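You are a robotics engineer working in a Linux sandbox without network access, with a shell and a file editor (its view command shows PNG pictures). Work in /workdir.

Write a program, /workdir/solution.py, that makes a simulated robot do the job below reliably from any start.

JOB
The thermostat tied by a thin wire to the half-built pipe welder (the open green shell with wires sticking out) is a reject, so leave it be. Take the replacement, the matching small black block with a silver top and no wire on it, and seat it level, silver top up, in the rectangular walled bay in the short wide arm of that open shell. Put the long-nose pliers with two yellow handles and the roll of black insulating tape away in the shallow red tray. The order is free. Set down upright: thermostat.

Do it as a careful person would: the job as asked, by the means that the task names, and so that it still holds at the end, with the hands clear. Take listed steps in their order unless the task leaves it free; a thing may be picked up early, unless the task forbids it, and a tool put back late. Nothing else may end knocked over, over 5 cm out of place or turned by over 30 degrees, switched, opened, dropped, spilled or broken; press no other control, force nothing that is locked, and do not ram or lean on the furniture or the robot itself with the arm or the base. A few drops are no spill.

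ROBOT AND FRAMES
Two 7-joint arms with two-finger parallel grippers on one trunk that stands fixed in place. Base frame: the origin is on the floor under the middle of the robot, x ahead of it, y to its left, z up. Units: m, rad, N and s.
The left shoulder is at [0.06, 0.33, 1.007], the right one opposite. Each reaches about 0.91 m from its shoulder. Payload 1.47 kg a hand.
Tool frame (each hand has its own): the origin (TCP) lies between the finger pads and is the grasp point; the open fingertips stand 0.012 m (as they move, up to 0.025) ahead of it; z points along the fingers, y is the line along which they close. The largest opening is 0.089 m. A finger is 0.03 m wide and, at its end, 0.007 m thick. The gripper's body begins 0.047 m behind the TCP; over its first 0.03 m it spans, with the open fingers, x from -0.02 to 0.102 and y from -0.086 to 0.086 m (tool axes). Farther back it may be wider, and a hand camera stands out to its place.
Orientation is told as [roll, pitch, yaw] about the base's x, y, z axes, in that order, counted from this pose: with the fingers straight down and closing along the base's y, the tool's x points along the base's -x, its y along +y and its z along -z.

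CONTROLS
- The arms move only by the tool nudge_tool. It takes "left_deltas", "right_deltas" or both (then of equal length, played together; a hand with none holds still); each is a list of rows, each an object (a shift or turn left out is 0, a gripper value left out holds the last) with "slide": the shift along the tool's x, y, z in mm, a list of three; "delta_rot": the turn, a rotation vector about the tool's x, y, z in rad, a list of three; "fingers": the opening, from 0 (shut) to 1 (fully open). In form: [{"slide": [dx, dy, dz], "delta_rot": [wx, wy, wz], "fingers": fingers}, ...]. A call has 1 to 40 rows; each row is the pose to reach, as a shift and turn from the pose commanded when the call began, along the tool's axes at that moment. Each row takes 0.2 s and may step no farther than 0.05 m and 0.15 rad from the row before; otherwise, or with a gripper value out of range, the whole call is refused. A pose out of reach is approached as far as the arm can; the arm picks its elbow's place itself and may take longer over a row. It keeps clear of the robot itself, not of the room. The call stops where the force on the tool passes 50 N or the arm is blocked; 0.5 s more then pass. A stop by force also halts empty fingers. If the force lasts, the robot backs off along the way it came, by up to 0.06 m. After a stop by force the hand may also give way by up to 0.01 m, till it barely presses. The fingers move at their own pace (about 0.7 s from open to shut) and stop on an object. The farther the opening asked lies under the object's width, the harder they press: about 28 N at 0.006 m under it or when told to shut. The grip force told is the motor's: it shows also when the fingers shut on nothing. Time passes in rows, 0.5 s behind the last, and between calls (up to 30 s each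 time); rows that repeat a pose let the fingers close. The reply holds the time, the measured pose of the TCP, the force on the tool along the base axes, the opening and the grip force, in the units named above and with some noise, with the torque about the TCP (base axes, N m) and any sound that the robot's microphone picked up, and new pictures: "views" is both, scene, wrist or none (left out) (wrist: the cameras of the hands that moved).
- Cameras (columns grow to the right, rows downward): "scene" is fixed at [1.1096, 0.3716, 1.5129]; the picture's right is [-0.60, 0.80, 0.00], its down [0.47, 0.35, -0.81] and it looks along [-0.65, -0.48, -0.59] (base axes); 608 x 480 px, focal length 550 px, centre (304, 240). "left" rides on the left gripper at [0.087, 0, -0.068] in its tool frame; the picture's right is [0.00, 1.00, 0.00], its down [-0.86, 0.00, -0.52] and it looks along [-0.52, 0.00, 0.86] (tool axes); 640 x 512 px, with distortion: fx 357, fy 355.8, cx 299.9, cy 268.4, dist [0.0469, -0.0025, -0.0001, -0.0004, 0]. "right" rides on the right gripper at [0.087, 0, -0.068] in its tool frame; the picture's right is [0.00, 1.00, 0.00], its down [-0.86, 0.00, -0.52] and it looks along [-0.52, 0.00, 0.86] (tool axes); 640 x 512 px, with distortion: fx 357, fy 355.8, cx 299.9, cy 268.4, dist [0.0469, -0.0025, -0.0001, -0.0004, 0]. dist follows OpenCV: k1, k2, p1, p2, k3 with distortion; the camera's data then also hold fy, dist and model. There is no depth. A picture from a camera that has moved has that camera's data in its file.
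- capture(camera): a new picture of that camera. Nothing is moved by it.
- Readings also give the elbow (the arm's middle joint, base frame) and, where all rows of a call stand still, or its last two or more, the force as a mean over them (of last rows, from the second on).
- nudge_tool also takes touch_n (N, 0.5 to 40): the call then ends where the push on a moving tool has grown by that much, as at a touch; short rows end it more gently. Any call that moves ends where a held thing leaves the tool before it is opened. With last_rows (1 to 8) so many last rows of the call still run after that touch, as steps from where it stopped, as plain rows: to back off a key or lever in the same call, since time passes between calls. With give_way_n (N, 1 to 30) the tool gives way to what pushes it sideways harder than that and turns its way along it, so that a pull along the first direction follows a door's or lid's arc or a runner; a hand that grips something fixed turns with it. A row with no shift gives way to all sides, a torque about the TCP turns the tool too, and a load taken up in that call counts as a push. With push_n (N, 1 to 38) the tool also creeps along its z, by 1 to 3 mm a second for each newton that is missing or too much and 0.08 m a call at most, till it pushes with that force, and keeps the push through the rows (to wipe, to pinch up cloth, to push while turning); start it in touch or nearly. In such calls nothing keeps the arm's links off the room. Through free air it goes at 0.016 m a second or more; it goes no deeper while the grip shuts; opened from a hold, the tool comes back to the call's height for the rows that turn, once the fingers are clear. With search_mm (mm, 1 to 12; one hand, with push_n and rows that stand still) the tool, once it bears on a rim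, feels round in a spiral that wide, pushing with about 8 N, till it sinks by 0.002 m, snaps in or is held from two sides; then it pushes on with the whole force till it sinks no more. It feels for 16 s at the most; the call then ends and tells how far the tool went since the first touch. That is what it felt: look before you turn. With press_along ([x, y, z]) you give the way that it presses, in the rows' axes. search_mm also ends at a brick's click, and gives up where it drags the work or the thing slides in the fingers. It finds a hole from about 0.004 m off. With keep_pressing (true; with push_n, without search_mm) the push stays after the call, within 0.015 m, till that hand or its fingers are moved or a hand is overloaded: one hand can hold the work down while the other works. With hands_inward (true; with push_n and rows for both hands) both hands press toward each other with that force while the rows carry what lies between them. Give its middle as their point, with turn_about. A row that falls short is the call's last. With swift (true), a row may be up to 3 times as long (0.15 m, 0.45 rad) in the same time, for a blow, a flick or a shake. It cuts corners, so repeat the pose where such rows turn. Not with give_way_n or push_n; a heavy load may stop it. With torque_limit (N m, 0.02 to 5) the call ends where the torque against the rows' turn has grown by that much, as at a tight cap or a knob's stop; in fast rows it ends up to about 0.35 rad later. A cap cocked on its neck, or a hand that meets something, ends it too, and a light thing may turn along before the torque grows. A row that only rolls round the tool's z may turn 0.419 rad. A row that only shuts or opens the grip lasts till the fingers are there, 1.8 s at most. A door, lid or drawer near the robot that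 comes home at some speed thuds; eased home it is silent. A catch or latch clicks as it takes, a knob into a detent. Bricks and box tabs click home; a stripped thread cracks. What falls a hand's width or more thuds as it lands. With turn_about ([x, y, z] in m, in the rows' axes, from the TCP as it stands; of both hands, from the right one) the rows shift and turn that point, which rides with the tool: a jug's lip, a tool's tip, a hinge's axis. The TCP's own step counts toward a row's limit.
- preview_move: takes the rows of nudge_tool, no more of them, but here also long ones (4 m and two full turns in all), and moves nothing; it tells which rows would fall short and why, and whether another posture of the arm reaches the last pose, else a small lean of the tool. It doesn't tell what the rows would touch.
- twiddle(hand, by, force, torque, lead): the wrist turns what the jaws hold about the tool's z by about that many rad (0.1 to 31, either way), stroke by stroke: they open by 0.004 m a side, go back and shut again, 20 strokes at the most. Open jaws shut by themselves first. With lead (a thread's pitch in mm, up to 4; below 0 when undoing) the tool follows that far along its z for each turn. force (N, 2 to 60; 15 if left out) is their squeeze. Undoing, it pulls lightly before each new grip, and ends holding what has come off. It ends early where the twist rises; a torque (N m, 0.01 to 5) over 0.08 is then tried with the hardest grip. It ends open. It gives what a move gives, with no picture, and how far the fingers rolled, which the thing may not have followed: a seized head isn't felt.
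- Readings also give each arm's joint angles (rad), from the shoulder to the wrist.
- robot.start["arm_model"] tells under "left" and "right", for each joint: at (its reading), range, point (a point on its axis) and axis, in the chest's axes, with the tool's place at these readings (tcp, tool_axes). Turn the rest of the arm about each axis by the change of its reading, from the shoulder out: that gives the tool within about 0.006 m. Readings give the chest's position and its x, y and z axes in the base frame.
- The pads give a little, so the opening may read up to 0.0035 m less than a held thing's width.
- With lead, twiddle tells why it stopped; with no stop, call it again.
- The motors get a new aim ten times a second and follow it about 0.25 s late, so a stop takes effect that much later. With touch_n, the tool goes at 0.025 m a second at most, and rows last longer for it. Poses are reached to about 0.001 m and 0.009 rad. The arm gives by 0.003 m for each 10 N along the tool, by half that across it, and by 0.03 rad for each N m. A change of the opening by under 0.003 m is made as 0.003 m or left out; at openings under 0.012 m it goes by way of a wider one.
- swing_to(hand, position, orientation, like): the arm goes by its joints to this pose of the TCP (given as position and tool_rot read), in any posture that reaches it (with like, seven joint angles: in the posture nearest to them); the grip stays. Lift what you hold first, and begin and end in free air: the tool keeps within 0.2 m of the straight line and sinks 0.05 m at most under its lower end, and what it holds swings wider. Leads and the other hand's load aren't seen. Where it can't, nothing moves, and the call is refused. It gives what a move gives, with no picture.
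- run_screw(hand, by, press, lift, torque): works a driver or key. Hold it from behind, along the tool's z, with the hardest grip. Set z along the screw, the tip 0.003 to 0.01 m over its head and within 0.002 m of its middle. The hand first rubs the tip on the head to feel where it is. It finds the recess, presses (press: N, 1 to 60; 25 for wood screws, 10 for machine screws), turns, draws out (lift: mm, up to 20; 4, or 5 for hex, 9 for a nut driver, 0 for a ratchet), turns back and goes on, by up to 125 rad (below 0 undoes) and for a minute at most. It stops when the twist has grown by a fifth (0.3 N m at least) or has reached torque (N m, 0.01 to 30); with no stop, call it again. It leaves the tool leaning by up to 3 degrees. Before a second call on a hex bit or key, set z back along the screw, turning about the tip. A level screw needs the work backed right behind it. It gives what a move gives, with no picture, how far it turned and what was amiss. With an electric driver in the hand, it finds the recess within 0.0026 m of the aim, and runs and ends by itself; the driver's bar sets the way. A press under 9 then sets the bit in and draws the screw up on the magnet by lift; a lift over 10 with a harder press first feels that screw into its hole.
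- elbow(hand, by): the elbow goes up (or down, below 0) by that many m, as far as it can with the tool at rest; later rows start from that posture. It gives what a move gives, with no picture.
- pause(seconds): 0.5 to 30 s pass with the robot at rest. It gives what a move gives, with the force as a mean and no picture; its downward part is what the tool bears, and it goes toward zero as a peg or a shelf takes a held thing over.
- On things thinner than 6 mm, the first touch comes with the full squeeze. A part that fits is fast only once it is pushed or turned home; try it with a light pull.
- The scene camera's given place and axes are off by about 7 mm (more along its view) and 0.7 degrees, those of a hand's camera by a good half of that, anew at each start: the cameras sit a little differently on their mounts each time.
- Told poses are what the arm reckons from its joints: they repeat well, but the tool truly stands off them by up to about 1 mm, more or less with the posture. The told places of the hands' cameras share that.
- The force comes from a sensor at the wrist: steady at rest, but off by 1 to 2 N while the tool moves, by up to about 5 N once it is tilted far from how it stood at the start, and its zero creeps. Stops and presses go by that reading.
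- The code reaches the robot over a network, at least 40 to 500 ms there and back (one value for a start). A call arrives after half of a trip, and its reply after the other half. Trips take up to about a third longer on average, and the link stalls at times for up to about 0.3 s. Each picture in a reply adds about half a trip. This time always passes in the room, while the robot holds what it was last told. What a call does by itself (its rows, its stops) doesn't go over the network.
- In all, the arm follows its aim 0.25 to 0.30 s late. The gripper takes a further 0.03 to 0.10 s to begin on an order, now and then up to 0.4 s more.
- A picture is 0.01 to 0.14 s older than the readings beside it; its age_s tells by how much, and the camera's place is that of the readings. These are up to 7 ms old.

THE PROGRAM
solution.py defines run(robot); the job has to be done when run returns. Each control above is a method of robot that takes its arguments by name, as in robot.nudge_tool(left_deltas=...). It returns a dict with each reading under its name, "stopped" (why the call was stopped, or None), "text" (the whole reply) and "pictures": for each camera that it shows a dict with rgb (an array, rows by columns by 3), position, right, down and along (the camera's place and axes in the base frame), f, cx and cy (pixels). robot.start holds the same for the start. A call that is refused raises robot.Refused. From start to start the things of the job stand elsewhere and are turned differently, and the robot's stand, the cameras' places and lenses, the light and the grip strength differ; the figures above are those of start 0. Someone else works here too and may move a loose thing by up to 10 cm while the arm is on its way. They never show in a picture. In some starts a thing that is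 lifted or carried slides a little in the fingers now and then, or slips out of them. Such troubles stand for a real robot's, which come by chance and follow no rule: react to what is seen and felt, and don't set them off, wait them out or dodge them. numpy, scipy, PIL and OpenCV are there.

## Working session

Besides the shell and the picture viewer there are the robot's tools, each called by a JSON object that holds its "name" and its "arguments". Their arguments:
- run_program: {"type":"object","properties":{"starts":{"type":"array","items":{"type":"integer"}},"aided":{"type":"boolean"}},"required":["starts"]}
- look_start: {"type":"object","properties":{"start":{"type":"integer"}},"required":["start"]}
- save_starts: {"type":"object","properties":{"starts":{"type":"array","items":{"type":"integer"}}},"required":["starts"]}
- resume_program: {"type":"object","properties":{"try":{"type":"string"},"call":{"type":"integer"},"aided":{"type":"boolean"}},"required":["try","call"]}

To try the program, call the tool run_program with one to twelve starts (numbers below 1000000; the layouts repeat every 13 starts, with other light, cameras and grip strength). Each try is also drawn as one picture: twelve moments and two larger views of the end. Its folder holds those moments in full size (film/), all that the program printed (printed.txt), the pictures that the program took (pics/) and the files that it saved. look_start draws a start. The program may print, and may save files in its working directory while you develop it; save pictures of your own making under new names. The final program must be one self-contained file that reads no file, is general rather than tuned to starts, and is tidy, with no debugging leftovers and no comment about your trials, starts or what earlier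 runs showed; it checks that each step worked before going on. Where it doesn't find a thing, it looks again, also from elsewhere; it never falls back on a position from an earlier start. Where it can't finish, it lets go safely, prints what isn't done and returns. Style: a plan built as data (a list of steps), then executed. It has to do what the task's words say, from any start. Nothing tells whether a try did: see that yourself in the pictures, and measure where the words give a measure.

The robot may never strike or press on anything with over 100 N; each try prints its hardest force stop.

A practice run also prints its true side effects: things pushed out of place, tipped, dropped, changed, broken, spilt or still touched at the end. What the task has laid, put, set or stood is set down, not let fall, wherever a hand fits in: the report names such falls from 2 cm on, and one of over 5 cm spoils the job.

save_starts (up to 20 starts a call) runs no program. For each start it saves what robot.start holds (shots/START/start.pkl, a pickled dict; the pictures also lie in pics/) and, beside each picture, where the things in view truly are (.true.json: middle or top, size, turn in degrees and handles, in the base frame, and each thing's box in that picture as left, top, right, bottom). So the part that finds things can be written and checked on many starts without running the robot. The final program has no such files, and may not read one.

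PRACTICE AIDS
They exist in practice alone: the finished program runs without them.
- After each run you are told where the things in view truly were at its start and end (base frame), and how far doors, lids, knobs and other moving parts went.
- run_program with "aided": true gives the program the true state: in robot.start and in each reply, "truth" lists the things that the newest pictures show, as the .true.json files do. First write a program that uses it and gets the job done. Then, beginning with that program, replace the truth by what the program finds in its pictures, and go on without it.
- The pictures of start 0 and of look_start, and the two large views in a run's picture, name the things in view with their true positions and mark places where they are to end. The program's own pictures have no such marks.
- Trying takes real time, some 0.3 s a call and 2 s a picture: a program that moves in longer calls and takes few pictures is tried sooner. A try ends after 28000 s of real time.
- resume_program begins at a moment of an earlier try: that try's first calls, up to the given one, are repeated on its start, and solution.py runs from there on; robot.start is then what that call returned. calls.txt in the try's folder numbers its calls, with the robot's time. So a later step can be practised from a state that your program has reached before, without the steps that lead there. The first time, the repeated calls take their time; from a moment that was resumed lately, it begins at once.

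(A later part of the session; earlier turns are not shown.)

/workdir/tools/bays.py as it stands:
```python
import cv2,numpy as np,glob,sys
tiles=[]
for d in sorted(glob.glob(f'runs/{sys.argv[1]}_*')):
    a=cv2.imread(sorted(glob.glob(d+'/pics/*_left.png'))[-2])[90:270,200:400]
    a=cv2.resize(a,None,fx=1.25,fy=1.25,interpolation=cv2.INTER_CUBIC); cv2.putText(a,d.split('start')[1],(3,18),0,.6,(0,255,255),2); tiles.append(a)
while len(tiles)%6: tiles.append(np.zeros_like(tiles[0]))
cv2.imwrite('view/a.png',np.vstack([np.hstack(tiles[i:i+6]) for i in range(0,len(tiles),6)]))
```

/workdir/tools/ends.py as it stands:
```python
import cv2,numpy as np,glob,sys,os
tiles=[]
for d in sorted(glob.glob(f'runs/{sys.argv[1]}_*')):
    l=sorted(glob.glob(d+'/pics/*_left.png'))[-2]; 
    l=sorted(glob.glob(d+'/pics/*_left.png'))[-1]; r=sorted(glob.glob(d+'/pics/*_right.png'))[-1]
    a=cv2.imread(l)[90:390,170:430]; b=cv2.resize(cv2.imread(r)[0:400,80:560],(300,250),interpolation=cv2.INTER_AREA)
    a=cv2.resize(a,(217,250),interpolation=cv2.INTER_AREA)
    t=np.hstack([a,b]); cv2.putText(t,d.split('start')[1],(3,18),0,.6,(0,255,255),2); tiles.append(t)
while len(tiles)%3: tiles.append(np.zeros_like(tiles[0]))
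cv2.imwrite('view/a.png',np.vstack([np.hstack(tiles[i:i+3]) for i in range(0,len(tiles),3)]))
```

{"name": "run_program", "arguments": {"starts": [507,508,509,510,511,512,513,514,515,516,517,519]}}

```text
start 507: the program ran to its end; ended at 308 s after 106 calls; force stops 1, the hardest at 50 N; side effects: none; picture: runs/047_start507/film.png
truly, at the start (base frame, m): spare thermostat middle [0.547, -0.009, 0.815], turned 158.0 degrees; thermostat bay of the half-built welder top [0.532, 0.179, 0.802], turned -73.0 degrees; long-nose pliers middle [0.569, -0.096, 0.805], turned -162.0 degrees; thermostat tray middle [0.74, -0.25, 0.822], turned -75.0 degrees; insulating tape middle [0.558, -0.48, 0.809], turned -174.0 degrees; finished welder flex middle [0.656, -0.392, 0.808]; long-nose pliers moving arm middle [0.549, -0.125, 0.805], turned to 0.0 degrees (shut 0.0, open -14.0); cord brown core middle [0.561, 0.157, 0.822]; short red lamp lead middle [0.564, 0.197, 0.826]; black lamp link middle [0.555, 0.181, 0.813]; short lead sleeve middle [0.569, 0.205, 0.829], turned -23.0 degrees; half-built pipe welder middle [0.539, 0.172, 0.82], turned -73.0 degrees; long red lamp lead middle [0.602, 0.166, 0.825]; cord blue core middle [0.609, 0.148, 0.822]; rubber band middle [0.541, 0.245, 0.822]; splice sleeve middle [0.618, 0.163, 0.826], turned -23.0 degrees
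truly, at the end (base frame, m): spare thermostat middle [0.531, 0.179, 0.817], turned 103.0 degrees; thermostat bay of the half-built welder top [0.532, 0.179, 0.802], turned -73.0 degrees; long-nose pliers middle [0.737, -0.263, 0.811], turned 163.0 degrees; thermostat tray middle [0.74, -0.25, 0.817], turned -74.0 degrees; insulating tape middle [0.772, -0.223, 0.815], turned -110.0 degrees; bubble wrap middle [0.544, 0.447, 0.813], its own corners [[0.548, 0.401, 0.819], [0.512, 0.469, 0.822], [0.505, 0.464, 0.808], [0.542, 0.401, 0.808]], 39% lying open; wrapped heating plate middle [0.545, 0.454, 0.811], turned 118.0 degrees; steel stand foot middle [0.572, 0.373, 0.809], turned -63.0 degrees; taped sheet of dot stickers middle [0.487, 0.36, 0.768], its own corners [[0.477, 0.38, 0.748], [0.477, 0.34, 0.748], [0.498, 0.34, 0.788], [0.498, 0.38, 0.788]], 53% lying open; flat heat sink middle [0.6, 0.485, 0.808], turned 45.0 degrees; bubble wrap middle [0.538, 0.272, 0.82], its own corners [[0.542, 0.319, 0.817], [0.562, 0.245, 0.827], [0.58, 0.233, 0.826], [0.55, 0.315, 0.809]], 44% lying open; flat heat sink middle [0.618, 0.408, 0.808], turned 36.0 degrees; bare heating plate middle [0.565, 0.6, 0.809], turned -4.0 degrees; smoothing paddle middle [0.616, 0.424, 0.82], turned 44.0 degrees; wide sleeve middle [0.593, 0.344, 0.801], turned -33.0 degrees; rubber band middle [0.541, 0.245, 0.822]
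truly, parts that move: long-nose pliers moving arm turns from 0 (shut) to -14 (open) degrees: 0 at the start, -14 to 0 on the way, 0 at the end; finished welder dial turns from 0 (shut) to 240 (open) degrees: 0 at the start, 0 to 0 on the way, 0 at the end
put the insulating tape in the red tray: the tape is sliding out of the fingers; looking again
put the long-nose pliers in the red tray: the right arm stopped in row 3 (right hand): the held thing left the tool; the commanded pose is now the measured one; looking again
done: seat the spare thermostat in the shell's bay
done: put the insulating tape in the red tray
done: put the long-nose pliers in the red tray
done: leave the red tray where it stood

start 508: the program ran to its end; ended at 315 s after 110 calls; force stops 0; side effects: none; picture: runs/047_start508/film.png
truly, at the start (base frame, m): spare thermostat middle [0.586, -0.013, 0.815], turned 55.0 degrees; thermostat bay of the half-built welder top [0.582, 0.229, 0.802], turned -73.0 degrees; long-nose pliers middle [0.642, -0.078, 0.805], turned -178.0 degrees; thermostat tray middle [0.8, -0.188, 0.818], turned -1.0 degrees; insulating tape middle [0.721, -0.316, 0.813], turned 125.0 degrees; cord brown core middle [0.611, 0.207, 0.822]; long-nose pliers moving arm middle [0.615, -0.1, 0.805], turned to 0.0 degrees (shut 0.0, open -14.0); short red lamp lead middle [0.615, 0.247, 0.826]; half-built pipe welder middle [0.589, 0.222, 0.82], turned -73.0 degrees; short lead sleeve middle [0.619, 0.255, 0.829], turned -23.0 degrees; rubber band middle [0.591, 0.295, 0.822]; long red lamp lead middle [0.652, 0.216, 0.825]; cord blue core middle [0.659, 0.197, 0.823]; cord grommet middle [0.666, 0.106, 0.808], turned -76.0 degrees; splice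 sleeve middle [0.668, 0.213, 0.827], turned -23.0 degrees; bubble wrap middle [0.588, 0.322, 0.82], its own corners [[0.592, 0.369, 0.817], [0.612, 0.295, 0.827], [0.63, 0.283, 0.826], [0.6, 0.365, 0.809]], 44% lying open
truly, at the end (base frame, m): spare thermostat middle [0.582, 0.228, 0.817], turned -77.0 degrees; thermostat bay of the half-built welder top [0.582, 0.229, 0.802], turned -73.0 degrees; long-nose pliers middle [0.795, -0.188, 0.814], turned -126.0 degrees; thermostat tray middle [0.801, -0.189, 0.818], turned -1.0 degrees; insulating tape middle [0.785, -0.15, 0.815], turned 123.0 degrees; bubble wrap middle [0.594, 0.496, 0.813], its own corners [[0.598, 0.451, 0.819], [0.562, 0.519, 0.822], [0.555, 0.514, 0.808], [0.592, 0.451, 0.808]], 39% lying open; taped sheet of dot stickers middle [0.537, 0.41, 0.768], its own corners [[0.527, 0.43, 0.748], [0.527, 0.39, 0.748], [0.548, 0.39, 0.788], [0.548, 0.43, 0.788]], 53% lying open; bubble wrap middle [0.588, 0.322, 0.82], its own corners [[0.592, 0.369, 0.817], [0.612, 0.295, 0.827], [0.63, 0.283, 0.826], [0.6, 0.365, 0.809]], 44% lying open; steel stand foot middle [0.622, 0.423, 0.809], turned -63.0 degrees; rubber band middle [0.591, 0.295, 0.822]; wide sleeve middle [0.643, 0.394, 0.801], turned -33.0 degrees; half-built pipe welder middle [0.589, 0.222, 0.82], turned -73.0 degrees; taped sheet of dot stickers middle [0.532, 0.305, 0.754], its own corners [[0.518, 0.34, 0.72], [0.518, 0.27, 0.72], [0.548, 0.27, 0.788], [0.548, 0.34, 0.788]], 46% lying open; flat heat sink middle [0.668, 0.458, 0.808], turned 36.0 degrees; short lead sleeve middle [0.619, 0.255, 0.829], turned -23.0 degrees; short red lamp lead middle [0.615, 0.247, 0.826]
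truly, parts that move: long-nose pliers moving arm turns from 0 (shut) to -14 (open) degrees: 0 at the start, -14 to 0 on the way, 0 at the end
put the long-nose pliers in the red tray: the pair of pliers is sliding out of the fingers; looking again
put the long-nose pliers in the red tray: the pair of pliers is sliding out of the fingers; looking again
done: seat the spare thermostat in the shell's bay
done: put the insulating tape in the red tray
done: put the long-nose pliers in the red tray
done: leave the red tray where it stood

start 509: the program ran to its end; ended at 244 s after 80 calls; force stops 0; side effects: none; picture: runs/047_start509/film.png
truly, at the start (base frame, m): spare thermostat middle [0.532, 0.051, 0.815], turned -93.0 degrees; thermostat bay of the half-built welder top [0.532, 0.229, 0.802], turned -73.0 degrees; long-nose pliers middle [0.621, -0.081, 0.805], turned 179.0 degrees; thermostat tray middle [0.72, -0.214, 0.816], turned -20.0 degrees; insulating tape middle [0.569, -0.4, 0.809], turned -118.0 degrees; cord brown core middle [0.561, 0.207, 0.822]; short red lamp lead middle [0.565, 0.247, 0.826]; short lead sleeve middle [0.569, 0.255, 0.829], turned -23.0 degrees; half-built pipe welder middle [0.539, 0.222, 0.82], turned -73.0 degrees; rubber band middle [0.541, 0.295, 0.822]; long red lamp lead middle [0.602, 0.216, 0.825]; cord blue core middle [0.609, 0.197, 0.823]; splice sleeve middle [0.618, 0.213, 0.827], turned -23.0 degrees; bubble wrap middle [0.538, 0.322, 0.82], its own corners [[0.542, 0.369, 0.817], [0.562, 0.295, 0.827], [0.58, 0.283, 0.826], [0.55, 0.365, 0.809]], 44% lying open; cord grommet middle [0.616, 0.106, 0.808], turned -76.0 degrees; thermostat capillary middle [0.603, 0.263, 0.823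]
truly, at the end (base frame, m): spare thermostat middle [0.531, 0.228, 0.817], turned -77.0 degrees; thermostat bay of the half-built welder top [0.532, 0.229, 0.802], turned -73.0 degrees; long-nose pliers middle [0.701, -0.206, 0.813], turned -81.0 degrees; thermostat tray middle [0.727, -0.213, 0.816], turned -20.0 degrees; insulating tape middle [0.76, -0.193, 0.815], turned -105.0 degrees; bubble wrap middle [0.544, 0.497, 0.813], its own corners [[0.548, 0.451, 0.819], [0.512, 0.519, 0.822], [0.505, 0.514, 0.808], [0.542, 0.451, 0.808]], 39% lying open; wrapped heating plate middle [0.545, 0.504, 0.811], turned 118.0 degrees; bubble wrap middle [0.538, 0.322, 0.82], its own corners [[0.542, 0.369, 0.817], [0.562, 0.295, 0.827], [0.58, 0.283, 0.826], [0.55, 0.365, 0.809]], 44% lying open; steel stand foot middle [0.572, 0.423, 0.809], turned -63.0 degrees; taped sheet of dot stickers middle [0.487, 0.41, 0.768], its own corners [[0.477, 0.43, 0.748], [0.477, 0.39, 0.748], [0.498, 0.39, 0.788], [0.498, 0.43, 0.788]], 53% lying open; rubber band middle [0.541, 0.295, 0.822]; wide sleeve middle [0.593, 0.394, 0.801], turned -33.0 degrees; flat heat sink middle [0.618, 0.458, 0.808], turned 36.0 degrees; half-built pipe welder middle [0.539, 0.222, 0.82], turned -73.0 degrees; smoothing paddle middle [0.616, 0.474, 0.82], turned 44.0 degrees; solder wire middle [0.644, 0.425, 0.82]
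truly, parts that move: long-nose pliers moving arm turns from 0 (shut) to -14 (open) degrees: 0 at the start, -14 to 0 on the way, 0 at the end; finished welder dial turns from 0 (shut) to 240 (open) degrees: 0 at the start, 0 to 0 on the way, 0 at the end
done: seat the spare thermostat in the shell's bay
done: put the insulating tape in the red tray
done: put the long-nose pliers in the red tray
done: leave the red tray where it stood

start 510: the program ran to its end; ended at 252 s after 74 calls; force stops 0; side effects: none; picture: runs/047_start510/film.png
truly, at the start (base frame, m): spare thermostat middle [0.609, -0.002, 0.815], turned 71.0 degrees; thermostat bay of the half-built welder top [0.582, 0.229, 0.802], turned -73.0 degrees; long-nose pliers middle [0.642, -0.078, 0.805], turned -178.0 degrees; thermostat tray middle [0.768, -0.172, 0.817], turned -91.0 degrees; insulating tape middle [0.629, -0.291, 0.809], turned 126.0 degrees; cord brown core middle [0.611, 0.207, 0.822]; short red lamp lead middle [0.614, 0.248, 0.826]; half-built pipe welder middle [0.589, 0.222, 0.82], turned -73.0 degrees; short lead sleeve middle [0.619, 0.255, 0.829], turned -23.0 degrees; rubber band middle [0.591, 0.295, 0.822]; long red lamp lead middle [0.652, 0.216, 0.825]; cord blue core middle [0.659, 0.197, 0.823]; bubble wrap middle [0.588, 0.322, 0.82], its own corners [[0.592, 0.369, 0.817], [0.612, 0.295, 0.827], [0.63, 0.283, 0.826], [0.6, 0.365, 0.809]], 44% lying open; splice sleeve middle [0.668, 0.213, 0.827], turned -23.0 degrees; cord grommet middle [0.666, 0.106, 0.808], turned -76.0 degrees; thermostat capillary middle [0.653, 0.263, 0.823]
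truly, at the end (base frame, m): spare thermostat middle [0.58, 0.232, 0.817], turned 103.0 degrees; thermostat bay of the half-built welder top [0.582, 0.229, 0.802], turned -73.0 degrees; long-nose pliers middle [0.764, -0.152, 0.809], turned -154.0 degrees; thermostat tray middle [0.768, -0.172, 0.815], turned -92.0 degrees; insulating tape middle [0.801, -0.193, 0.813], turned 139.0 degrees; rubber band middle [0.586, 0.521, 0.814]; bubble wrap middle [0.594, 0.497, 0.813], its own corners [[0.598, 0.451, 0.819], [0.562, 0.519, 0.822], [0.555, 0.514, 0.808], [0.592, 0.451, 0.808]], 39% lying open; wrapped heating plate middle [0.595, 0.504, 0.811], turned 118.0 degrees; taped sheet of dot stickers middle [0.537, 0.411, 0.768], its own corners [[0.527, 0.431, 0.748], [0.527, 0.391, 0.748], [0.548, 0.391, 0.788], [0.548, 0.431, 0.788]], 53% lying open; bubble wrap middle [0.588, 0.322, 0.82], its own corners [[0.592, 0.369, 0.817], [0.612, 0.295, 0.827], [0.63, 0.283, 0.826], [0.6, 0.365, 0.809]], 44% lying open; steel stand foot middle [0.622, 0.423, 0.809], turned -63.0 degrees; rubber band middle [0.591, 0.295, 0.822]; wide sleeve middle [0.643, 0.394, 0.801], turned -33.0 degrees; half-built pipe welder middle [0.589, 0.222, 0.82], turned -73.0 degrees; flat heat sink middle [0.65, 0.536, 0.808], turned 45.0 degrees; taped sheet of dot stickers middle [0.532, 0.305, 0.754], its own corners [[0.518, 0.34, 0.72], [0.518, 0.27, 0.72], [0.548, 0.27, 0.788], [0.548, 0.34, 0.788]], 46% lying open
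truly, parts that move: long-nose pliers moving arm turns from 0 (shut) to -14 (open) degrees: 0 at the start, -14 to 0 on the way, 0 at the end
done: seat the spare thermostat in the shell's bay
done: put the insulating tape in the red tray
done: put the long-nose pliers in the red tray
done: leave the red tray where it stood

start 511: the program ran to its end; ended at 250 s after 74 calls; force stops 0; side effects: none; picture: runs/047_start511/film.png
truly, at the start (base frame, m): spare thermostat middle [0.66, 0.03, 0.815], turned 73.0 degrees; thermostat bay of the half-built welder top [0.632, 0.279, 0.802], turned -73.0 degrees; long-nose pliers middle [0.692, -0.028, 0.805], turned -178.0 degrees; thermostat tray middle [0.818, -0.122, 0.817], turned -91.0 degrees; insulating tape middle [0.676, -0.203, 0.809], turned -59.0 degrees; cord brown core middle [0.661, 0.257, 0.822]; black lamp link middle [0.655, 0.281, 0.813]; half-built pipe welder middle [0.639, 0.272, 0.82], turned -73.0 degrees; short red lamp lead middle [0.665, 0.297, 0.826]; rubber band middle [0.641, 0.345, 0.822]; short lead sleeve middle [0.669, 0.305, 0.829], turned -23.0 degrees; bubble wrap middle [0.638, 0.372, 0.82], its own corners [[0.642, 0.419, 0.817], [0.662, 0.345, 0.827], [0.68, 0.333, 0.826], [0.65, 0.415, 0.809]], 44% lying open; long red lamp lead middle [0.702, 0.266, 0.825]; cord blue core middle [0.709, 0.247, 0.823]; taped sheet of dot stickers middle [0.582, 0.355, 0.754], its own corners [[0.568, 0.39, 0.72], [0.568, 0.32, 0.72], [0.598, 0.32, 0.788], [0.598, 0.39, 0.788]], 46% lying open; splice sleeve middle [0.718, 0.263, 0.827], turned -23.0 degrees
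truly, at the end (base frame, m): spare thermostat middle [0.631, 0.279, 0.817], turned 103.0 degrees; thermostat bay of the half-built welder top [0.632, 0.279, 0.802], turned -73.0 degrees; long-nose pliers middle [0.814, -0.102, 0.809], turned -154.0 degrees; thermostat tray middle [0.817, -0.122, 0.815], turned -92.0 degrees; insulating tape middle [0.861, -0.135, 0.813], turned -60.0 degrees; bubble wrap middle [0.638, 0.372, 0.82], its own corners [[0.642, 0.419, 0.817], [0.662, 0.345, 0.827], [0.68, 0.333, 0.826], [0.65, 0.415, 0.809]], 44% lying open; taped sheet of dot stickers middle [0.587, 0.46, 0.768], its own corners [[0.577, 0.48, 0.748], [0.577, 0.44, 0.748], [0.598, 0.44, 0.788], [0.598, 0.48, 0.788]], 53% lying open; rubber band middle [0.641, 0.345, 0.822]; bubble wrap middle [0.644, 0.546, 0.813], its own corners [[0.648, 0.501, 0.819], [0.612, 0.569, 0.822], [0.605, 0.564, 0.808], [0.642, 0.501, 0.808]], 39% lying open; wrapped heating plate middle [0.645, 0.554, 0.811], turned 118.0 degrees; steel stand foot middle [0.672, 0.473, 0.809], turned -63.0 degrees; taped sheet of dot stickers middle [0.582, 0.355, 0.754], its own corners [[0.568, 0.39, 0.72], [0.568, 0.32, 0.72], [0.598, 0.32, 0.788], [0.598, 0.39, 0.788]], 46% lying open; half-built pipe welder middle [0.639, 0.272, 0.82], turned -73.0 degrees; short lead sleeve middle [0.669, 0.305, 0.829], turned -23.0 degrees; short red lamp lead middle [0.665, 0.297, 0.826]; black lamp link middle [0.655, 0.281, 0.813]
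truly, parts that move: long-nose pliers moving arm turns from 0 (shut) to -14 (open) degrees: 0 at the start, -14 to 0 on the way, 0 at the end; finished welder dial turns from 0 (shut) to 240 (open) degrees: 0 at the start, 0 to 0 on the way, 0 at the end
done: seat the spare thermostat in the shell's bay
done: put the insulating tape in the red tray
done: put the long-nose pliers in the red tray
done: leave the red tray where it stood

start 512: the program ran to its end; ended at 249 s after 80 calls; force stops 0; side effects: none; picture: runs/047_start512/film.png
truly, at the start (base frame, m): spare thermostat middle [0.547, -0.008, 0.815], turned -51.0 degrees; thermostat bay of the half-built welder top [0.532, 0.229, 0.802], turned -73.0 degrees; long-nose pliers middle [0.592, -0.078, 0.805], turned -178.0 degrees; thermostat tray middle [0.718, -0.172, 0.817], turned -91.0 degrees; insulating tape middle [0.563, -0.238, 0.809], turned -92.0 degrees; cord brown core middle [0.561, 0.207, 0.822]; short red lamp lead middle [0.565, 0.247, 0.826]; black lamp link middle [0.555, 0.231, 0.813]; short lead sleeve middle [0.569, 0.255, 0.829], turned -23.0 degrees; half-built pipe welder middle [0.539, 0.222, 0.82], turned -73.0 degrees; rubber band middle [0.541, 0.295, 0.822]; long red lamp lead middle [0.602, 0.216, 0.825]; bubble wrap middle [0.538, 0.322, 0.82], its own corners [[0.542, 0.369, 0.817], [0.562, 0.295, 0.827], [0.58, 0.283, 0.826], [0.55, 0.365, 0.809]], 44% lying open; cord blue core middle [0.609, 0.197, 0.823]; splice sleeve middle [0.618, 0.213, 0.827], turned -23.0 degrees; long-nose pliers moving arm middle [0.565, -0.1, 0.805], turned to 0.0 degrees (shut 0.0, open -14.0)
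truly, at the end (base frame, m): spare thermostat middle [0.531, 0.228, 0.817], turned -76.0 degrees; thermostat bay of the half-built welder top [0.532, 0.229, 0.802], turned -73.0 degrees; long-nose pliers middle [0.72, -0.177, 0.809], turned 148.0 degrees; thermostat tray middle [0.718, -0.171, 0.815], turned -92.0 degrees; insulating tape middle [0.756, -0.154, 0.813], turned -64.0 degrees; bubble wrap middle [0.544, 0.497, 0.813], its own corners [[0.548, 0.451, 0.819], [0.512, 0.519, 0.822], [0.505, 0.514, 0.808], [0.542, 0.451, 0.808]], 39% lying open; wrapped heating plate middle [0.545, 0.504, 0.811], turned 118.0 degrees; bubble wrap middle [0.538, 0.322, 0.82], its own corners [[0.542, 0.369, 0.817], [0.562, 0.295, 0.827], [0.58, 0.283, 0.826], [0.55, 0.365, 0.809]], 44% lying open; steel stand foot middle [0.572, 0.423, 0.809], turned -63.0 degrees; taped sheet of dot stickers middle [0.487, 0.41, 0.768], its own corners [[0.477, 0.43, 0.748], [0.477, 0.39, 0.748], [0.498, 0.39, 0.788], [0.498, 0.43, 0.788]], 53% lying open; rubber band middle [0.541, 0.295, 0.822]; wide sleeve middle [0.593, 0.394, 0.801], turned -33.0 degrees; flat heat sink middle [0.618, 0.458, 0.808], turned 36.0 degrees; half-built pipe welder middle [0.539, 0.222, 0.82], turned -73.0 degrees; smoothing paddle middle [0.616, 0.474, 0.82], turned 44.0 degrees; solder wire middle [0.644, 0.425, 0.82]
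truly, parts that move: long-nose pliers moving arm turns from 0 (shut) to -14 (open) degrees: 0 at the start, -14 to 0 on the way, 0 at the end; meter mode key slides from 0 (shut) to 2 (open) mm: -0 at the start, -0 to -0 on the way, -0 at the end; wire stripping pliers moving arm turns from 0 (shut) to -9 (open) degrees: 0 at the start, 0 to 0 on the way, 0 at the end
done: seat the spare thermostat in the shell's bay
done: put the insulating tape in the red tray
done: put the long-nose pliers in the red tray
done: leave the red tray where it stood

start 513: the program ran to its end; ended at 223 s after 74 calls; force stops 0; side effects: none; picture: runs/047_start513/film.png
truly, at the start (base frame, m): spare thermostat middle [0.521, 0.041, 0.815], turned 55.0 degrees; thermostat bay of the half-built welder top [0.532, 0.229, 0.802], turned -73.0 degrees; long-nose pliers middle [0.592, -0.078, 0.805], turned -178.0 degrees; thermostat tray middle [0.763, -0.188, 0.819], turned 2.0 degrees; insulating tape middle [0.541, -0.158, 0.809], turned 4.0 degrees; long-nose pliers moving arm middle [0.565, -0.1, 0.805], turned to 0.0 degrees (shut 0.0, open -14.0); cord brown core middle [0.561, 0.207, 0.822]; black lamp link middle [0.555, 0.231, 0.813]; short red lamp lead middle [0.565, 0.247, 0.826]; short lead sleeve middle [0.569, 0.255, 0.829], turned -23.0 degrees; finished welder flex middle [0.65, -0.351, 0.806]; half-built pipe welder middle [0.539, 0.222, 0.82], turned -73.0 degrees; long red lamp lead middle [0.602, 0.216, 0.825]; rubber band middle [0.541, 0.295, 0.822]; cord blue core middle [0.609, 0.197, 0.823]; splice sleeve middle [0.618, 0.213, 0.827], turned -23.0 degrees
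truly, at the end (base frame, m): spare thermostat middle [0.531, 0.229, 0.817], turned -78.0 degrees; thermostat bay of the half-built welder top [0.532, 0.229, 0.802], turned -73.0 degrees; long-nose pliers middle [0.76, -0.187, 0.811], turned -122.0 degrees; thermostat tray middle [0.764, -0.189, 0.815], turned 2.0 degrees; insulating tape middle [0.745, -0.151, 0.813], turned -4.0 degrees; bubble wrap middle [0.538, 0.322, 0.82], its own corners [[0.542, 0.369, 0.817], [0.562, 0.295, 0.827], [0.58, 0.283, 0.826], [0.55, 0.365, 0.809]], 44% lying open; taped sheet of dot stickers middle [0.487, 0.41, 0.768], its own corners [[0.477, 0.43, 0.748], [0.477, 0.39, 0.748], [0.498, 0.39, 0.788], [0.498, 0.43, 0.788]], 53% lying open; rubber band middle [0.541, 0.295, 0.822]; half-built pipe welder middle [0.539, 0.222, 0.82], turned -73.0 degrees; solder wire middle [0.644, 0.425, 0.82]; short lead sleeve middle [0.569, 0.255, 0.829], turned -23.0 degrees; short red lamp lead middle [0.565, 0.247, 0.826]; taped sheet of dot stickers middle [0.482, 0.305, 0.754], its own corners [[0.468, 0.34, 0.72], [0.468, 0.27, 0.72], [0.498, 0.27, 0.788], [0.498, 0.34, 0.788]], 46% lying open; thermostat capillary middle [0.603, 0.263, 0.823]; black lamp link middle [0.555, 0.231, 0.813]; finished welder flex middle [0.652, -0.35, 0.805]
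truly, parts that move: long-nose pliers moving arm turns from 0 (shut) to -14 (open) degrees: 0 at the start, -14 to 0 on the way, 0 at the end; finished welder dial turns from 0 (shut) to 240 (open) degrees: 0 at the start, 0 to 0 on the way, 0 at the end
done: seat the spare thermostat in the shell's bay
done: put the insulating tape in the red tray
done: put the long-nose pliers in the red tray
done: leave the red tray where it stood

start 514: the program ran to its end; ended at 328 s after 100 calls; force stops 0; side effects: none; picture: runs/047_start514/film.png
truly, at the start (base frame, m): spare thermostat middle [0.633, -0.05, 0.815], turned 75.0 degrees; thermostat bay of the half-built welder top [0.582, 0.179, 0.802], turned -73.0 degrees; long-nose pliers middle [0.731, -0.138, 0.805], turned -4.0 degrees; thermostat tray middle [0.768, -0.224, 0.817], turned -92.0 degrees; insulating tape middle [0.602, -0.255, 0.809], turned -144.0 degrees; cord brown core middle [0.611, 0.157, 0.822]; short red lamp lead middle [0.614, 0.197, 0.826]; half-built pipe welder middle [0.589, 0.172, 0.82], turned -73.0 degrees; short lead sleeve middle [0.619, 0.205, 0.829], turned -23.0 degrees; rubber band middle [0.591, 0.245, 0.822]; black lamp link middle [0.605, 0.181, 0.813]; bubble wrap middle [0.588, 0.272, 0.82], its own corners [[0.592, 0.319, 0.817], [0.612, 0.245, 0.827], [0.63, 0.233, 0.826], [0.6, 0.315, 0.809]], 44% lying open; long red lamp lead middle [0.652, 0.166, 0.825]; cord blue core middle [0.659, 0.147, 0.823]; thermostat capillary middle [0.653, 0.213, 0.823]; splice sleeve middle [0.668, 0.163, 0.827], turned -23.0 degrees
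truly, at the end (base frame, m): spare thermostat middle [0.581, 0.179, 0.817], turned 104.0 degrees; thermostat bay of the half-built welder top [0.582, 0.179, 0.802], turned -73.0 degrees; long-nose pliers middle [0.771, -0.241, 0.809], turned 28.0 degrees; thermostat tray middle [0.766, -0.227, 0.815], turned -91.0 degrees; insulating tape middle [0.731, -0.2, 0.813], turned 139.0 degrees; rubber band middle [0.586, 0.471, 0.814]; bubble wrap middle [0.594, 0.446, 0.813], its own corners [[0.598, 0.401, 0.819], [0.562, 0.469, 0.822], [0.555, 0.464, 0.808], [0.592, 0.401, 0.808]], 39% lying open; wrapped heating plate middle [0.595, 0.454, 0.811], turned 118.0 degrees; taped sheet of dot stickers middle [0.537, 0.36, 0.768], its own corners [[0.527, 0.38, 0.748], [0.527, 0.34, 0.748], [0.548, 0.34, 0.788], [0.548, 0.38, 0.788]], 53% lying open; steel stand foot middle [0.622, 0.373, 0.809], turned -63.0 degrees; bubble wrap middle [0.588, 0.272, 0.82], its own corners [[0.592, 0.319, 0.817], [0.612, 0.245, 0.827], [0.63, 0.233, 0.826], [0.6, 0.315, 0.809]], 44% lying open; flat heat sink middle [0.65, 0.485, 0.808], turned 45.0 degrees; bare heating plate middle [0.615, 0.6, 0.809], turned -4.0 degrees; rubber band middle [0.591, 0.245, 0.822]; flat heat sink middle [0.668, 0.408, 0.808], turned 36.0 degrees; smoothing paddle middle [0.666, 0.424, 0.82], turned 44.0 degrees
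truly, parts that move: long-nose pliers moving arm turns from 0 (shut) to -14 (open) degrees: 0 at the start, -14 to 0 on the way, 0 at the end
seat the spare thermostat in the shell's bay: the left arm stopped in row 6 (left hand): the held thing left the tool; the commanded pose is now the measured one; looking again
done: seat the spare thermostat in the shell's bay
done: put the insulating tape in the red tray
done: put the long-nose pliers in the red tray
done: leave the red tray where it stood

start 515: the program ran to its end; ended at 314 s after 101 calls; force stops 0; side effects: none; picture: runs/047_start515/film.png
truly, at the start (base frame, m): spare thermostat middle [0.578, -0.063, 0.815], turned 166.0 degrees; thermostat bay of the half-built welder top [0.582, 0.179, 0.802], turned -73.0 degrees; long-nose pliers middle [0.642, -0.128, 0.805], turned -178.0 degrees; thermostat tray middle [0.779, -0.251, 0.819], turned -79.0 degrees; insulating tape middle [0.62, -0.349, 0.81], turned 102.0 degrees; cord brown core middle [0.611, 0.157, 0.822]; black lamp link middle [0.605, 0.181, 0.813]; short red lamp lead middle [0.614, 0.197, 0.826]; half-built pipe welder middle [0.589, 0.172, 0.82], turned -73.0 degrees; short lead sleeve middle [0.619, 0.205, 0.829], turned -23.0 degrees; rubber band middle [0.591, 0.245, 0.822]; long red lamp lead middle [0.652, 0.166, 0.825]; cord blue core middle [0.659, 0.147, 0.823]; cord grommet middle [0.666, 0.056, 0.808], turned -76.0 degrees; splice sleeve middle [0.668, 0.163, 0.827], turned -23.0 degrees; bubble wrap middle [0.588, 0.272, 0.82], its own corners [[0.592, 0.319, 0.817], [0.612, 0.245, 0.827], [0.63, 0.233, 0.826], [0.6, 0.315, 0.809]], 44% lying open
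truly, at the end (base frame, m): spare thermostat middle [0.581, 0.18, 0.817], turned 102.0 degrees; thermostat bay of the half-built welder top [0.582, 0.179, 0.802], turned -73.0 degrees; long-nose pliers middle [0.789, -0.254, 0.809], turned 161.0 degrees; thermostat tray middle [0.785, -0.253, 0.815], turned -80.0 degrees; insulating tape middle [0.819, -0.229, 0.814], turned 63.0 degrees; rubber band middle [0.586, 0.471, 0.814]; bubble wrap middle [0.594, 0.446, 0.813], its own corners [[0.598, 0.401, 0.819], [0.562, 0.469, 0.822], [0.555, 0.464, 0.808], [0.592, 0.401, 0.808]], 39% lying open; wrapped heating plate middle [0.595, 0.454, 0.811], turned 118.0 degrees; taped sheet of dot stickers middle [0.537, 0.36, 0.768], its own corners [[0.527, 0.38, 0.748], [0.527, 0.34, 0.748], [0.548, 0.34, 0.788], [0.548, 0.38, 0.788]], 53% lying open; steel stand foot middle [0.622, 0.373, 0.809], turned -63.0 degrees; bubble wrap middle [0.588, 0.272, 0.82], its own corners [[0.592, 0.319, 0.817], [0.612, 0.245, 0.827], [0.63, 0.233, 0.826], [0.6, 0.315, 0.809]], 44% lying open; flat heat sink middle [0.65, 0.485, 0.808], turned 45.0 degrees; rubber band middle [0.591, 0.245, 0.822]; flat heat sink middle [0.668, 0.408, 0.808], turned 36.0 degrees; wide sleeve middle [0.643, 0.344, 0.801], turned -33.0 degrees; smoothing paddle middle [0.666, 0.424, 0.82], turned 44.0 degrees
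truly, parts that move: long-nose pliers moving arm turns from 0 (shut) to -14 (open) degrees: 0 at the start, -14 to 0 on the way, 0 at the end; finished welder dial turns from 0 (shut) to 240 (open) degrees: 0 at the start, 0 to 0 on the way, 0 at the end
seat the spare thermostat in the shell's bay: the left arm stopped in row 6 (left hand): the held thing left the tool; the commanded pose is now the measured one; looking again
put the insulating tape in the red tray: the tray is no longer where it was; looking again
done: seat the spare thermostat in the shell's bay
done: put the insulating tape in the red tray
done: put the long-nose pliers in the red tray
done: leave the red tray where it stood

start 516: the program ran to its end; ended at 246 s after 82 calls; force stops 0; side effects: none; picture: runs/047_start516/film.png
truly, at the start (base frame, m): spare thermostat middle [0.58, -0.03, 0.815], turned -165.0 degrees; thermostat bay of the half-built welder top [0.582, 0.229, 0.802], turned -73.0 degrees; long-nose pliers middle [0.642, -0.078, 0.805], turned -178.0 degrees; thermostat tray middle [0.778, -0.219, 0.82], turned -14.0 degrees; insulating tape middle [0.599, -0.28, 0.809], turned 18.0 degrees; long-nose pliers moving arm middle [0.615, -0.1, 0.805], turned to 0.0 degrees (shut 0.0, open -14.0); cord brown core middle [0.611, 0.207, 0.822]; black lamp link middle [0.605, 0.231, 0.813]; short red lamp lead middle [0.615, 0.247, 0.826]; half-built pipe welder middle [0.589, 0.222, 0.82], turned -73.0 degrees; short lead sleeve middle [0.619, 0.255, 0.829], turned -23.0 degrees; rubber band middle [0.591, 0.295, 0.822]; long red lamp lead middle [0.652, 0.216, 0.825]; cord blue core middle [0.659, 0.197, 0.823]; finished welder flex middle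 [0.706, -0.349, 0.808]; bubble wrap middle [0.588, 0.322, 0.82], its own corners [[0.592, 0.369, 0.817], [0.612, 0.295, 0.827], [0.63, 0.283, 0.826], [0.6, 0.365, 0.809]], 44% lying open
truly, at the end (base frame, m): spare thermostat middle [0.581, 0.23, 0.817], turned 103.0 degrees; thermostat bay of the half-built welder top [0.582, 0.229, 0.802], turned -73.0 degrees; long-nose pliers middle [0.773, -0.218, 0.817], turned -140.0 degrees; thermostat tray middle [0.768, -0.219, 0.82], turned -19.0 degrees; insulating tape middle [0.777, -0.174, 0.819], turned 92.0 degrees; rubber band middle [0.586, 0.521, 0.814]; bubble wrap middle [0.594, 0.496, 0.813], its own corners [[0.598, 0.451, 0.819], [0.562, 0.519, 0.822], [0.555, 0.514, 0.808], [0.592, 0.451, 0.808]], 39% lying open; wrapped heating plate middle [0.595, 0.504, 0.811], turned 118.0 degrees; taped sheet of dot stickers middle [0.537, 0.41, 0.768], its own corners [[0.527, 0.43, 0.748], [0.527, 0.39, 0.748], [0.548, 0.39, 0.788], [0.548, 0.43, 0.788]], 53% lying open; bubble wrap middle [0.588, 0.322, 0.82], its own corners [[0.592, 0.369, 0.817], [0.612, 0.295, 0.827], [0.63, 0.283, 0.826], [0.6, 0.365, 0.809]], 44% lying open; steel stand foot middle [0.622, 0.423, 0.809], turned -63.0 degrees; rubber band middle [0.591, 0.295, 0.822]; half-built pipe welder middle [0.589, 0.222, 0.82], turned -73.0 degrees; flat heat sink middle [0.65, 0.535, 0.808], turned 45.0 degrees; taped sheet of dot stickers middle [0.532, 0.305, 0.754], its own corners [[0.518, 0.34, 0.72], [0.518, 0.27, 0.72], [0.548, 0.27, 0.788], [0.548, 0.34, 0.788]], 46% lying open; flat heat sink middle [0.668, 0.458, 0.808], turned 36.0 degrees
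truly, parts that move: long-nose pliers moving arm turns from 0 (shut) to -14 (open) degrees: 0 at the start, -14 to 0 on the way, 0 at the end; finished welder dial turns from 0 (shut) to 240 (open) degrees: 0 at the start, 0 to 0 on the way, 0 at the end
done: seat the spare thermostat in the shell's bay
done: put the insulating tape in the red tray
done: put the long-nose pliers in the red tray
done: leave the red tray where it stood

start 517: the program ran to its end; ended at 240 s after 78 calls; force stops 0; side effects: none; picture: runs/047_start517/film.png
truly, at the start (base frame, m): spare thermostat middle [0.657, 0.003, 0.815], turned -28.0 degrees; thermostat bay of the half-built welder top [0.632, 0.229, 0.802], turned -73.0 degrees; long-nose pliers middle [0.746, -0.066, 0.805], turned 174.0 degrees; thermostat tray middle [0.849, -0.18, 0.819], turned 104.0 degrees; insulating tape middle [0.63, -0.216, 0.809], turned 73.0 degrees; cord brown core middle [0.661, 0.207, 0.822]; short red lamp lead middle [0.664, 0.248, 0.826]; half-built pipe welder middle [0.639, 0.222, 0.82], turned -73.0 degrees; short lead sleeve middle [0.669, 0.255, 0.829], turned -23.0 degrees; rubber band middle [0.641, 0.295, 0.822]
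truly, at the end (base frame, m): spare thermostat middle [0.631, 0.228, 0.817], turned -78.0 degrees; thermostat bay of the half-built welder top [0.632, 0.229, 0.802], turned -73.0 degrees; long-nose pliers middle [0.855, -0.188, 0.81], turned 169.0 degrees; thermostat tray middle [0.849, -0.18, 0.816], turned 105.0 degrees; insulating tape middle [0.889, -0.16, 0.814], turned 64.0 degrees; taped sheet of dot stickers middle [0.587, 0.411, 0.768], its own corners [[0.577, 0.431, 0.748], [0.577, 0.391, 0.748], [0.598, 0.391, 0.788], [0.598, 0.431, 0.788]], 53% lying open; bubble wrap middle [0.638, 0.322, 0.82], its own corners [[0.642, 0.369, 0.817], [0.662, 0.295, 0.827], [0.68, 0.283, 0.826], [0.65, 0.365, 0.809]], 44% lying open; rubber band middle [0.641, 0.295, 0.822]; taped sheet of dot stickers middle [0.582, 0.305, 0.754], its own corners [[0.568, 0.34, 0.72], [0.568, 0.27, 0.72], [0.598, 0.27, 0.788], [0.598, 0.34, 0.788]], 46% lying open; half-built pipe welder middle [0.639, 0.222, 0.82], turned -73.0 degrees; short lead sleeve middle [0.669, 0.255, 0.829], turned -23.0 degrees; short red lamp lead middle [0.664, 0.248, 0.826]; black lamp link middle [0.655, 0.231, 0.812]; solder wire middle [0.744, 0.425, 0.82]; thermostat capillary middle [0.703, 0.263, 0.823]; cord brown core middle [0.673, 0.208, 0.822]
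truly, parts that move: long-nose pliers moving arm turns from 0 (shut) to -14 (open) degrees: 0 at the start, -14 to 0 on the way, 0 at the end; finished welder dial turns from 0 (shut) to 240 (open) degrees: 0 at the start, 0 to 0 on the way, 0 at the end
done: seat the spare thermostat in the shell's bay
done: put the insulating tape in the red tray
done: put the long-nose pliers in the red tray
done: leave the red tray where it stood

start 519: the program ran to its end; ended at 295 s after 89 calls; force stops 0; side effects: none; picture: runs/047_start519/film.png
truly, at the start (base frame, m): spare thermostat middle [0.627, -0.084, 0.815], turned 163.0 degrees; thermostat bay of the half-built welder top [0.632, 0.229, 0.802], turned -73.0 degrees; long-nose pliers middle [0.684, -0.035, 0.805], turned -176.0 degrees; thermostat tray middle [0.835, -0.197, 0.821], turned 20.0 degrees; insulating tape middle [0.651, -0.21, 0.809], turned 38.0 degrees; cord brown core middle [0.667, 0.21, 0.823]; short red lamp lead middle [0.664, 0.248, 0.826]; half-built pipe welder middle [0.639, 0.222, 0.82], turned -73.0 degrees; short lead sleeve middle [0.669, 0.255, 0.829], turned -23.0 degrees; rubber band middle [0.641, 0.295, 0.822]
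truly, at the end (base frame, m): spare thermostat middle [0.631, 0.23, 0.817], turned 104.0 degrees; thermostat bay of the half-built welder top [0.632, 0.229, 0.802], turned -73.0 degrees; long-nose pliers middle [0.842, -0.187, 0.81], turned 146.0 degrees; thermostat tray middle [0.836, -0.196, 0.816], turned 20.0 degrees; insulating tape middle [0.828, -0.241, 0.821], turned -5.0 degrees; bubble wrap middle [0.644, 0.497, 0.813], its own corners [[0.648, 0.451, 0.819], [0.612, 0.519, 0.822], [0.605, 0.514, 0.808], [0.642, 0.451, 0.808]], 39% lying open; taped sheet of dot stickers middle [0.587, 0.411, 0.768], its own corners [[0.577, 0.431, 0.748], [0.577, 0.391, 0.748], [0.598, 0.391, 0.788], [0.598, 0.431, 0.788]], 53% lying open; wrapped heating plate middle [0.645, 0.504, 0.811], turned 118.0 degrees; bubble wrap middle [0.638, 0.322, 0.82], its own corners [[0.642, 0.369, 0.817], [0.662, 0.295, 0.827], [0.68, 0.283, 0.826], [0.65, 0.365, 0.809]], 44% lying open; rubber band middle [0.641, 0.295, 0.822]; steel stand foot middle [0.672, 0.423, 0.809], turned -63.0 degrees; taped sheet of dot stickers middle [0.582, 0.305, 0.754], its own corners [[0.568, 0.34, 0.72], [0.568, 0.27, 0.72], [0.598, 0.27, 0.788], [0.598, 0.34, 0.788]], 46% lying open; half-built pipe welder middle [0.639, 0.222, 0.82], turned -73.0 degrees; wide sleeve middle [0.693, 0.394, 0.801], turned -33.0 degrees; short lead sleeve middle [0.669, 0.255, 0.829], turned -23.0 degrees; short red lamp lead middle [0.664, 0.248, 0.826]
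truly, parts that move: long-nose pliers moving arm turns from 0 (shut) to -14 (open) degrees: 0 at the start, -14 to 0 on the way, 0 at the end; finished welder dial turns from 0 (shut) to 240 (open) degrees: 0 at the start, 0 to 0 on the way, 0 at the end
done: seat the spare thermostat in the shell's bay
done: put the insulating tape in the red tray
done: put the long-nose pliers in the red tray
done: leave the red tray where it stood
```

```bash
cd /workdir && ls runs/047_start507; cut -c1-260 runs/047_start507/calls.txt | sed -n 20,110p
```

```text
calls.txt
film
film.png
pics
printed.txt
solution.py
20 74.7 s nudge_tool
21 76.3 s nudge_tool
22 81.0 s nudge_tool
23 83.8 s nudge_tool
24 86.4 s nudge_tool
25 101.8 s nudge_tool
26 103.1 s nudge_tool
27 105.3 s nudge_tool
28 107.2 s nudge_tool
29 109.6 s nudge_tool
30 110.9 s nudge_tool
31 111.9 s nudge_tool
32 114.7 s nudge_tool
33 116.8 s nudge_tool
34 117.9 s nudge_tool
35 119.4 s nudge_tool
36 121.9 s nudge_tool
37 124.6 s nudge_tool
38 126.2 s nudge_tool
39 142.5 s nudge_tool
40 143.7 s nudge_tool
41 145.9 s nudge_tool
42 147.6 s nudge_tool
43 150.0 s nudge_tool
44 154.7 s nudge_tool
45 157.7 s nudge_tool
46 160.0 s nudge_tool
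47 161.1 s nudge_tool
48 161.3 s capture
49 166.1 s pause
50 166.3 s capture
51 171.1 s pause
52 171.3 s capture
53 172.9 s nudge_tool
54 175.5 s nudge_tool
55 177.2 s nudge_tool
56 178.6 s nudge_tool
57 182.6 s nudge_tool
58 185.2 s nudge_tool
59 190.6 s nudge_tool
60 191.8 s nudge_tool
61 193.9 s nudge_tool
62 195.7 s nudge_tool
63 196.6 s nudge_tool
64 197.7 s nudge_tool
65 198.9 s nudge_tool
66 200.1 s nudge_tool
67 201.1 s nudge_tool
68 202.7 s nudge_tool
69 204.0 s nudge_tool
70 205.4 s nudge_tool
71 206.9 s nudge_tool
72 209.0 s nudge_tool
73 211.7 s nudge_tool
74 213.4 s nudge_tool
75 224.3 s nudge_tool
76 225.6 s nudge_tool
77 227.7 s nudge_tool
78 229.6 s nudge_tool
79 230.8 s nudge_tool
80 232.4 s nudge_tool
81 234.8 s nudge_tool
82 238.2 s nudge_tool
83 241.0 s nudge_tool
84 243.4 s nudge_tool
85 244.5 s nudge_tool
86 244.7 s capture
87 249.5 s pause
88 249.7 s capture
89 251.4 s nudge_tool
90 253.3 s nudge_tool
91 255.1 s nudge_tool
92 256.8 s nudge_tool
93 261.3 s nudge_tool
94 265.2 s nudge_tool
95 267.7 s nudge_tool
96 272.5 s nudge_tool
97 274.3 s nudge_tool
98 281.1 s nudge_tool
99 284.7 s nudge_tool
100 286.9 s nudge_tool
101 288.5 s nudge_tool
102 293.6 s nudge_tool
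103 295.6 s nudge_tool
104 297.5 s nudge_tool
105 304.1 s nudge_tool
106 307.5 s nudge_tool
```

```bash
cd /workdir && python tools/ends.py 047 && cp view/a.png view/ends047.png && python tools/bays.py 047 && cp view/a.png view/bays047.png
```

```text
(no output)
```

View /workdir/view/ends047.png

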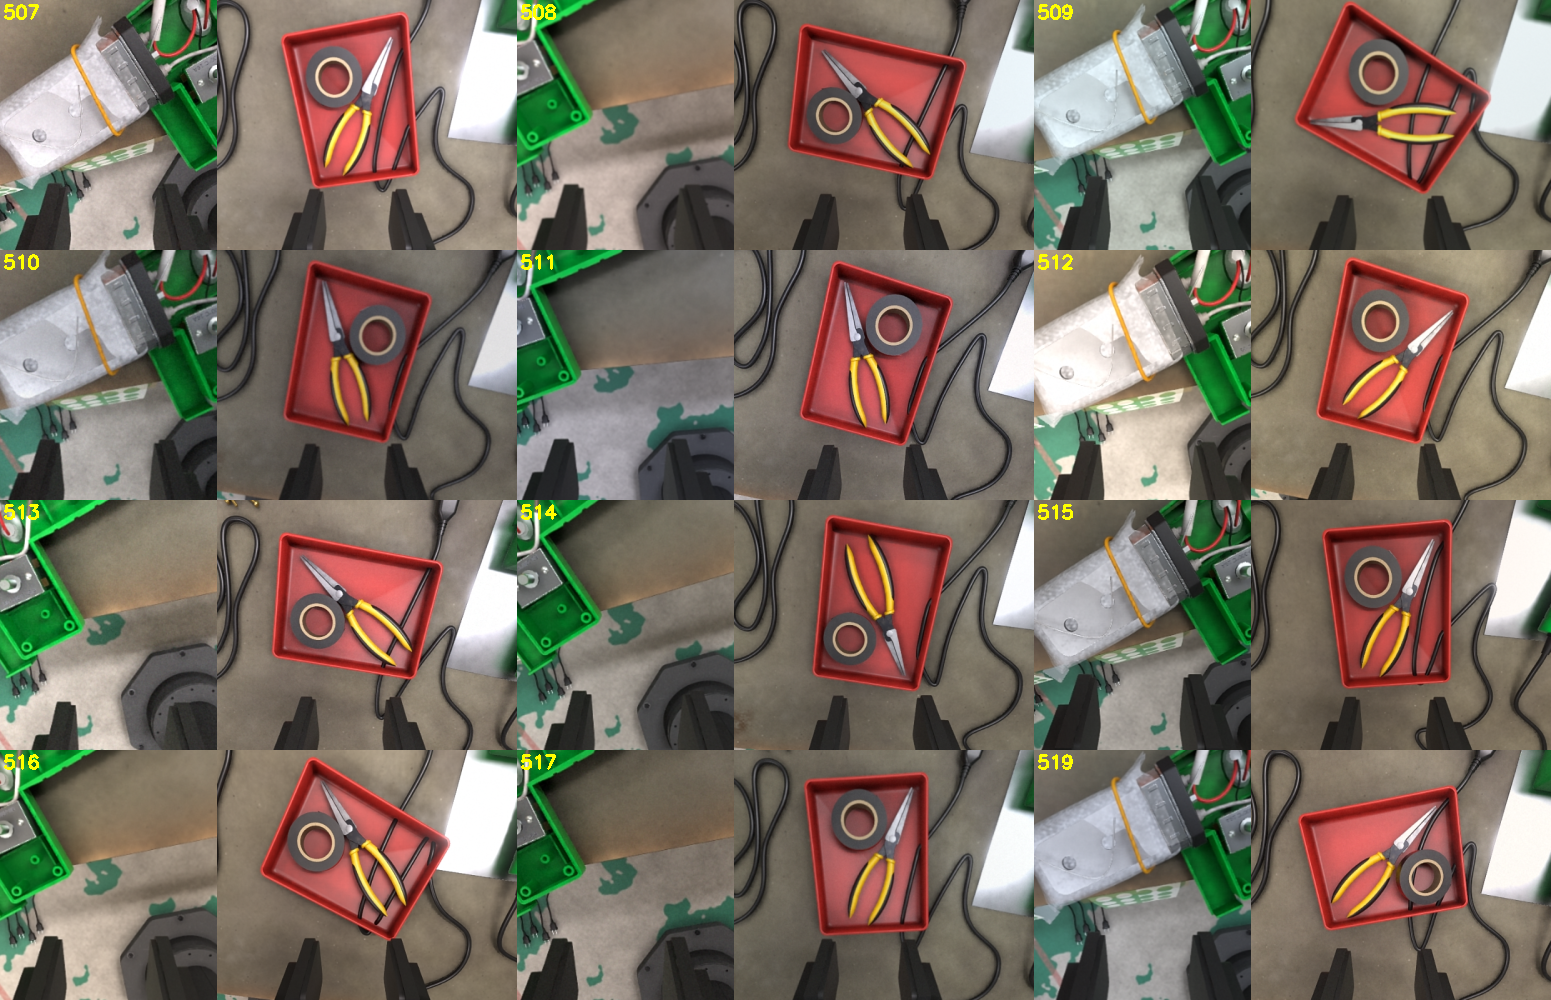

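View /workdir/view/bays047.png

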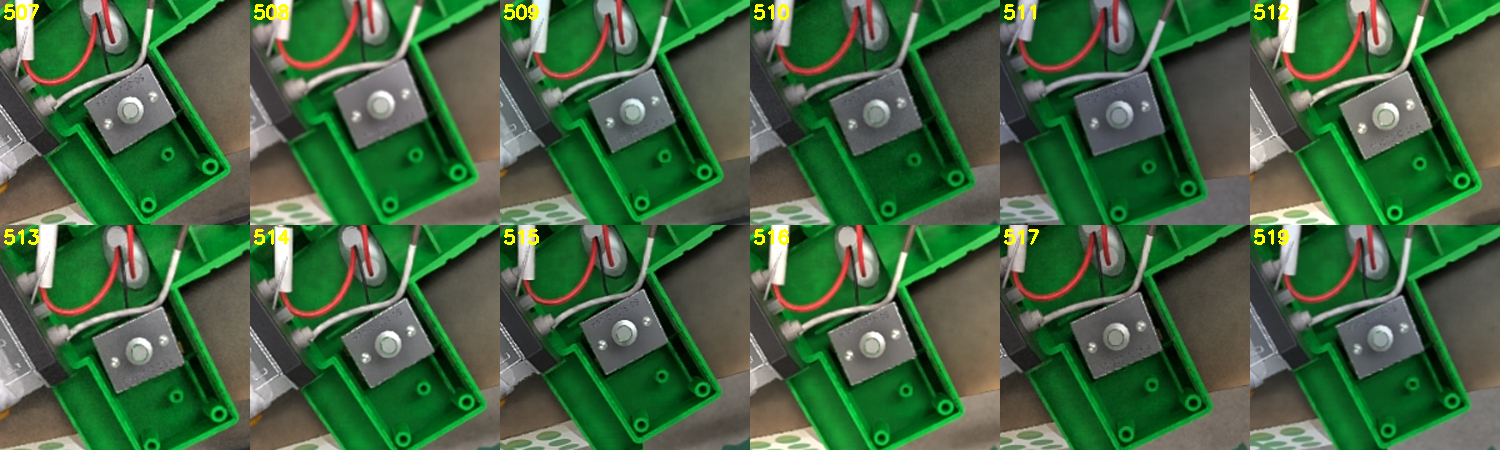

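```bash
cd /workdir && cat runs/047_start507/printed.txt; ls runs/047_start507/pics | grep png | tr '\n' ' '; ls runs/047_start507/film; cp solution.py tools/final_v8.py; rm -rf src_v8; cp -r src src_v8
```

```text
put the insulating tape in the red tray: the tape is sliding out of the fingers; looking again
put the long-nose pliers in the red tray: the right arm stopped in row 3 (right hand): the held thing left the tool; the commanded pose is now the measured one; looking again
done: seat the spare thermostat in the shell's bay
done: put the insulating tape in the red tray
done: put the long-nose pliers in the red tray
done: leave the red tray where it stood
000_left.png 000_right.png 000_scene.png 003_right.png 007_left.png 008_left.png 010_left.png 012_left.png 017_left.png 019_left.png 028_left.png 029_left.png 031_left.png 034_right.png 035_right.png 037_right.png 042_right.png 044_right.png 051_right.png 052_right.png 054_right.png 055_right.png 060_right.png 062_right.png 067_right.png 069_right.png 072_right.png 074_right.png 075_right.png 076_right.png 077_right.png 079_right.png 080_right.png 087_right.png 088_right.png 095_right.png 096_right.png 097_right.png 098_right.png 105_right.png 106_right.png 111_right.png 113_right.png 116_right.png 117_right.png 118_right.png 119_right.png 122_left.png 123_left.png 124_left.png 127_right.png 128_right.png 129_right.png 130_right.png 131_right.png 132_right.png 134_right.png 00_0s.png
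01_22s.png
02_41s.png
03_59s.png
04_81s.png
05_110s.png
06_125s.png
07_160s.png
08_194s.png
09_238s.png
10_265s.png
11_308s.png
```

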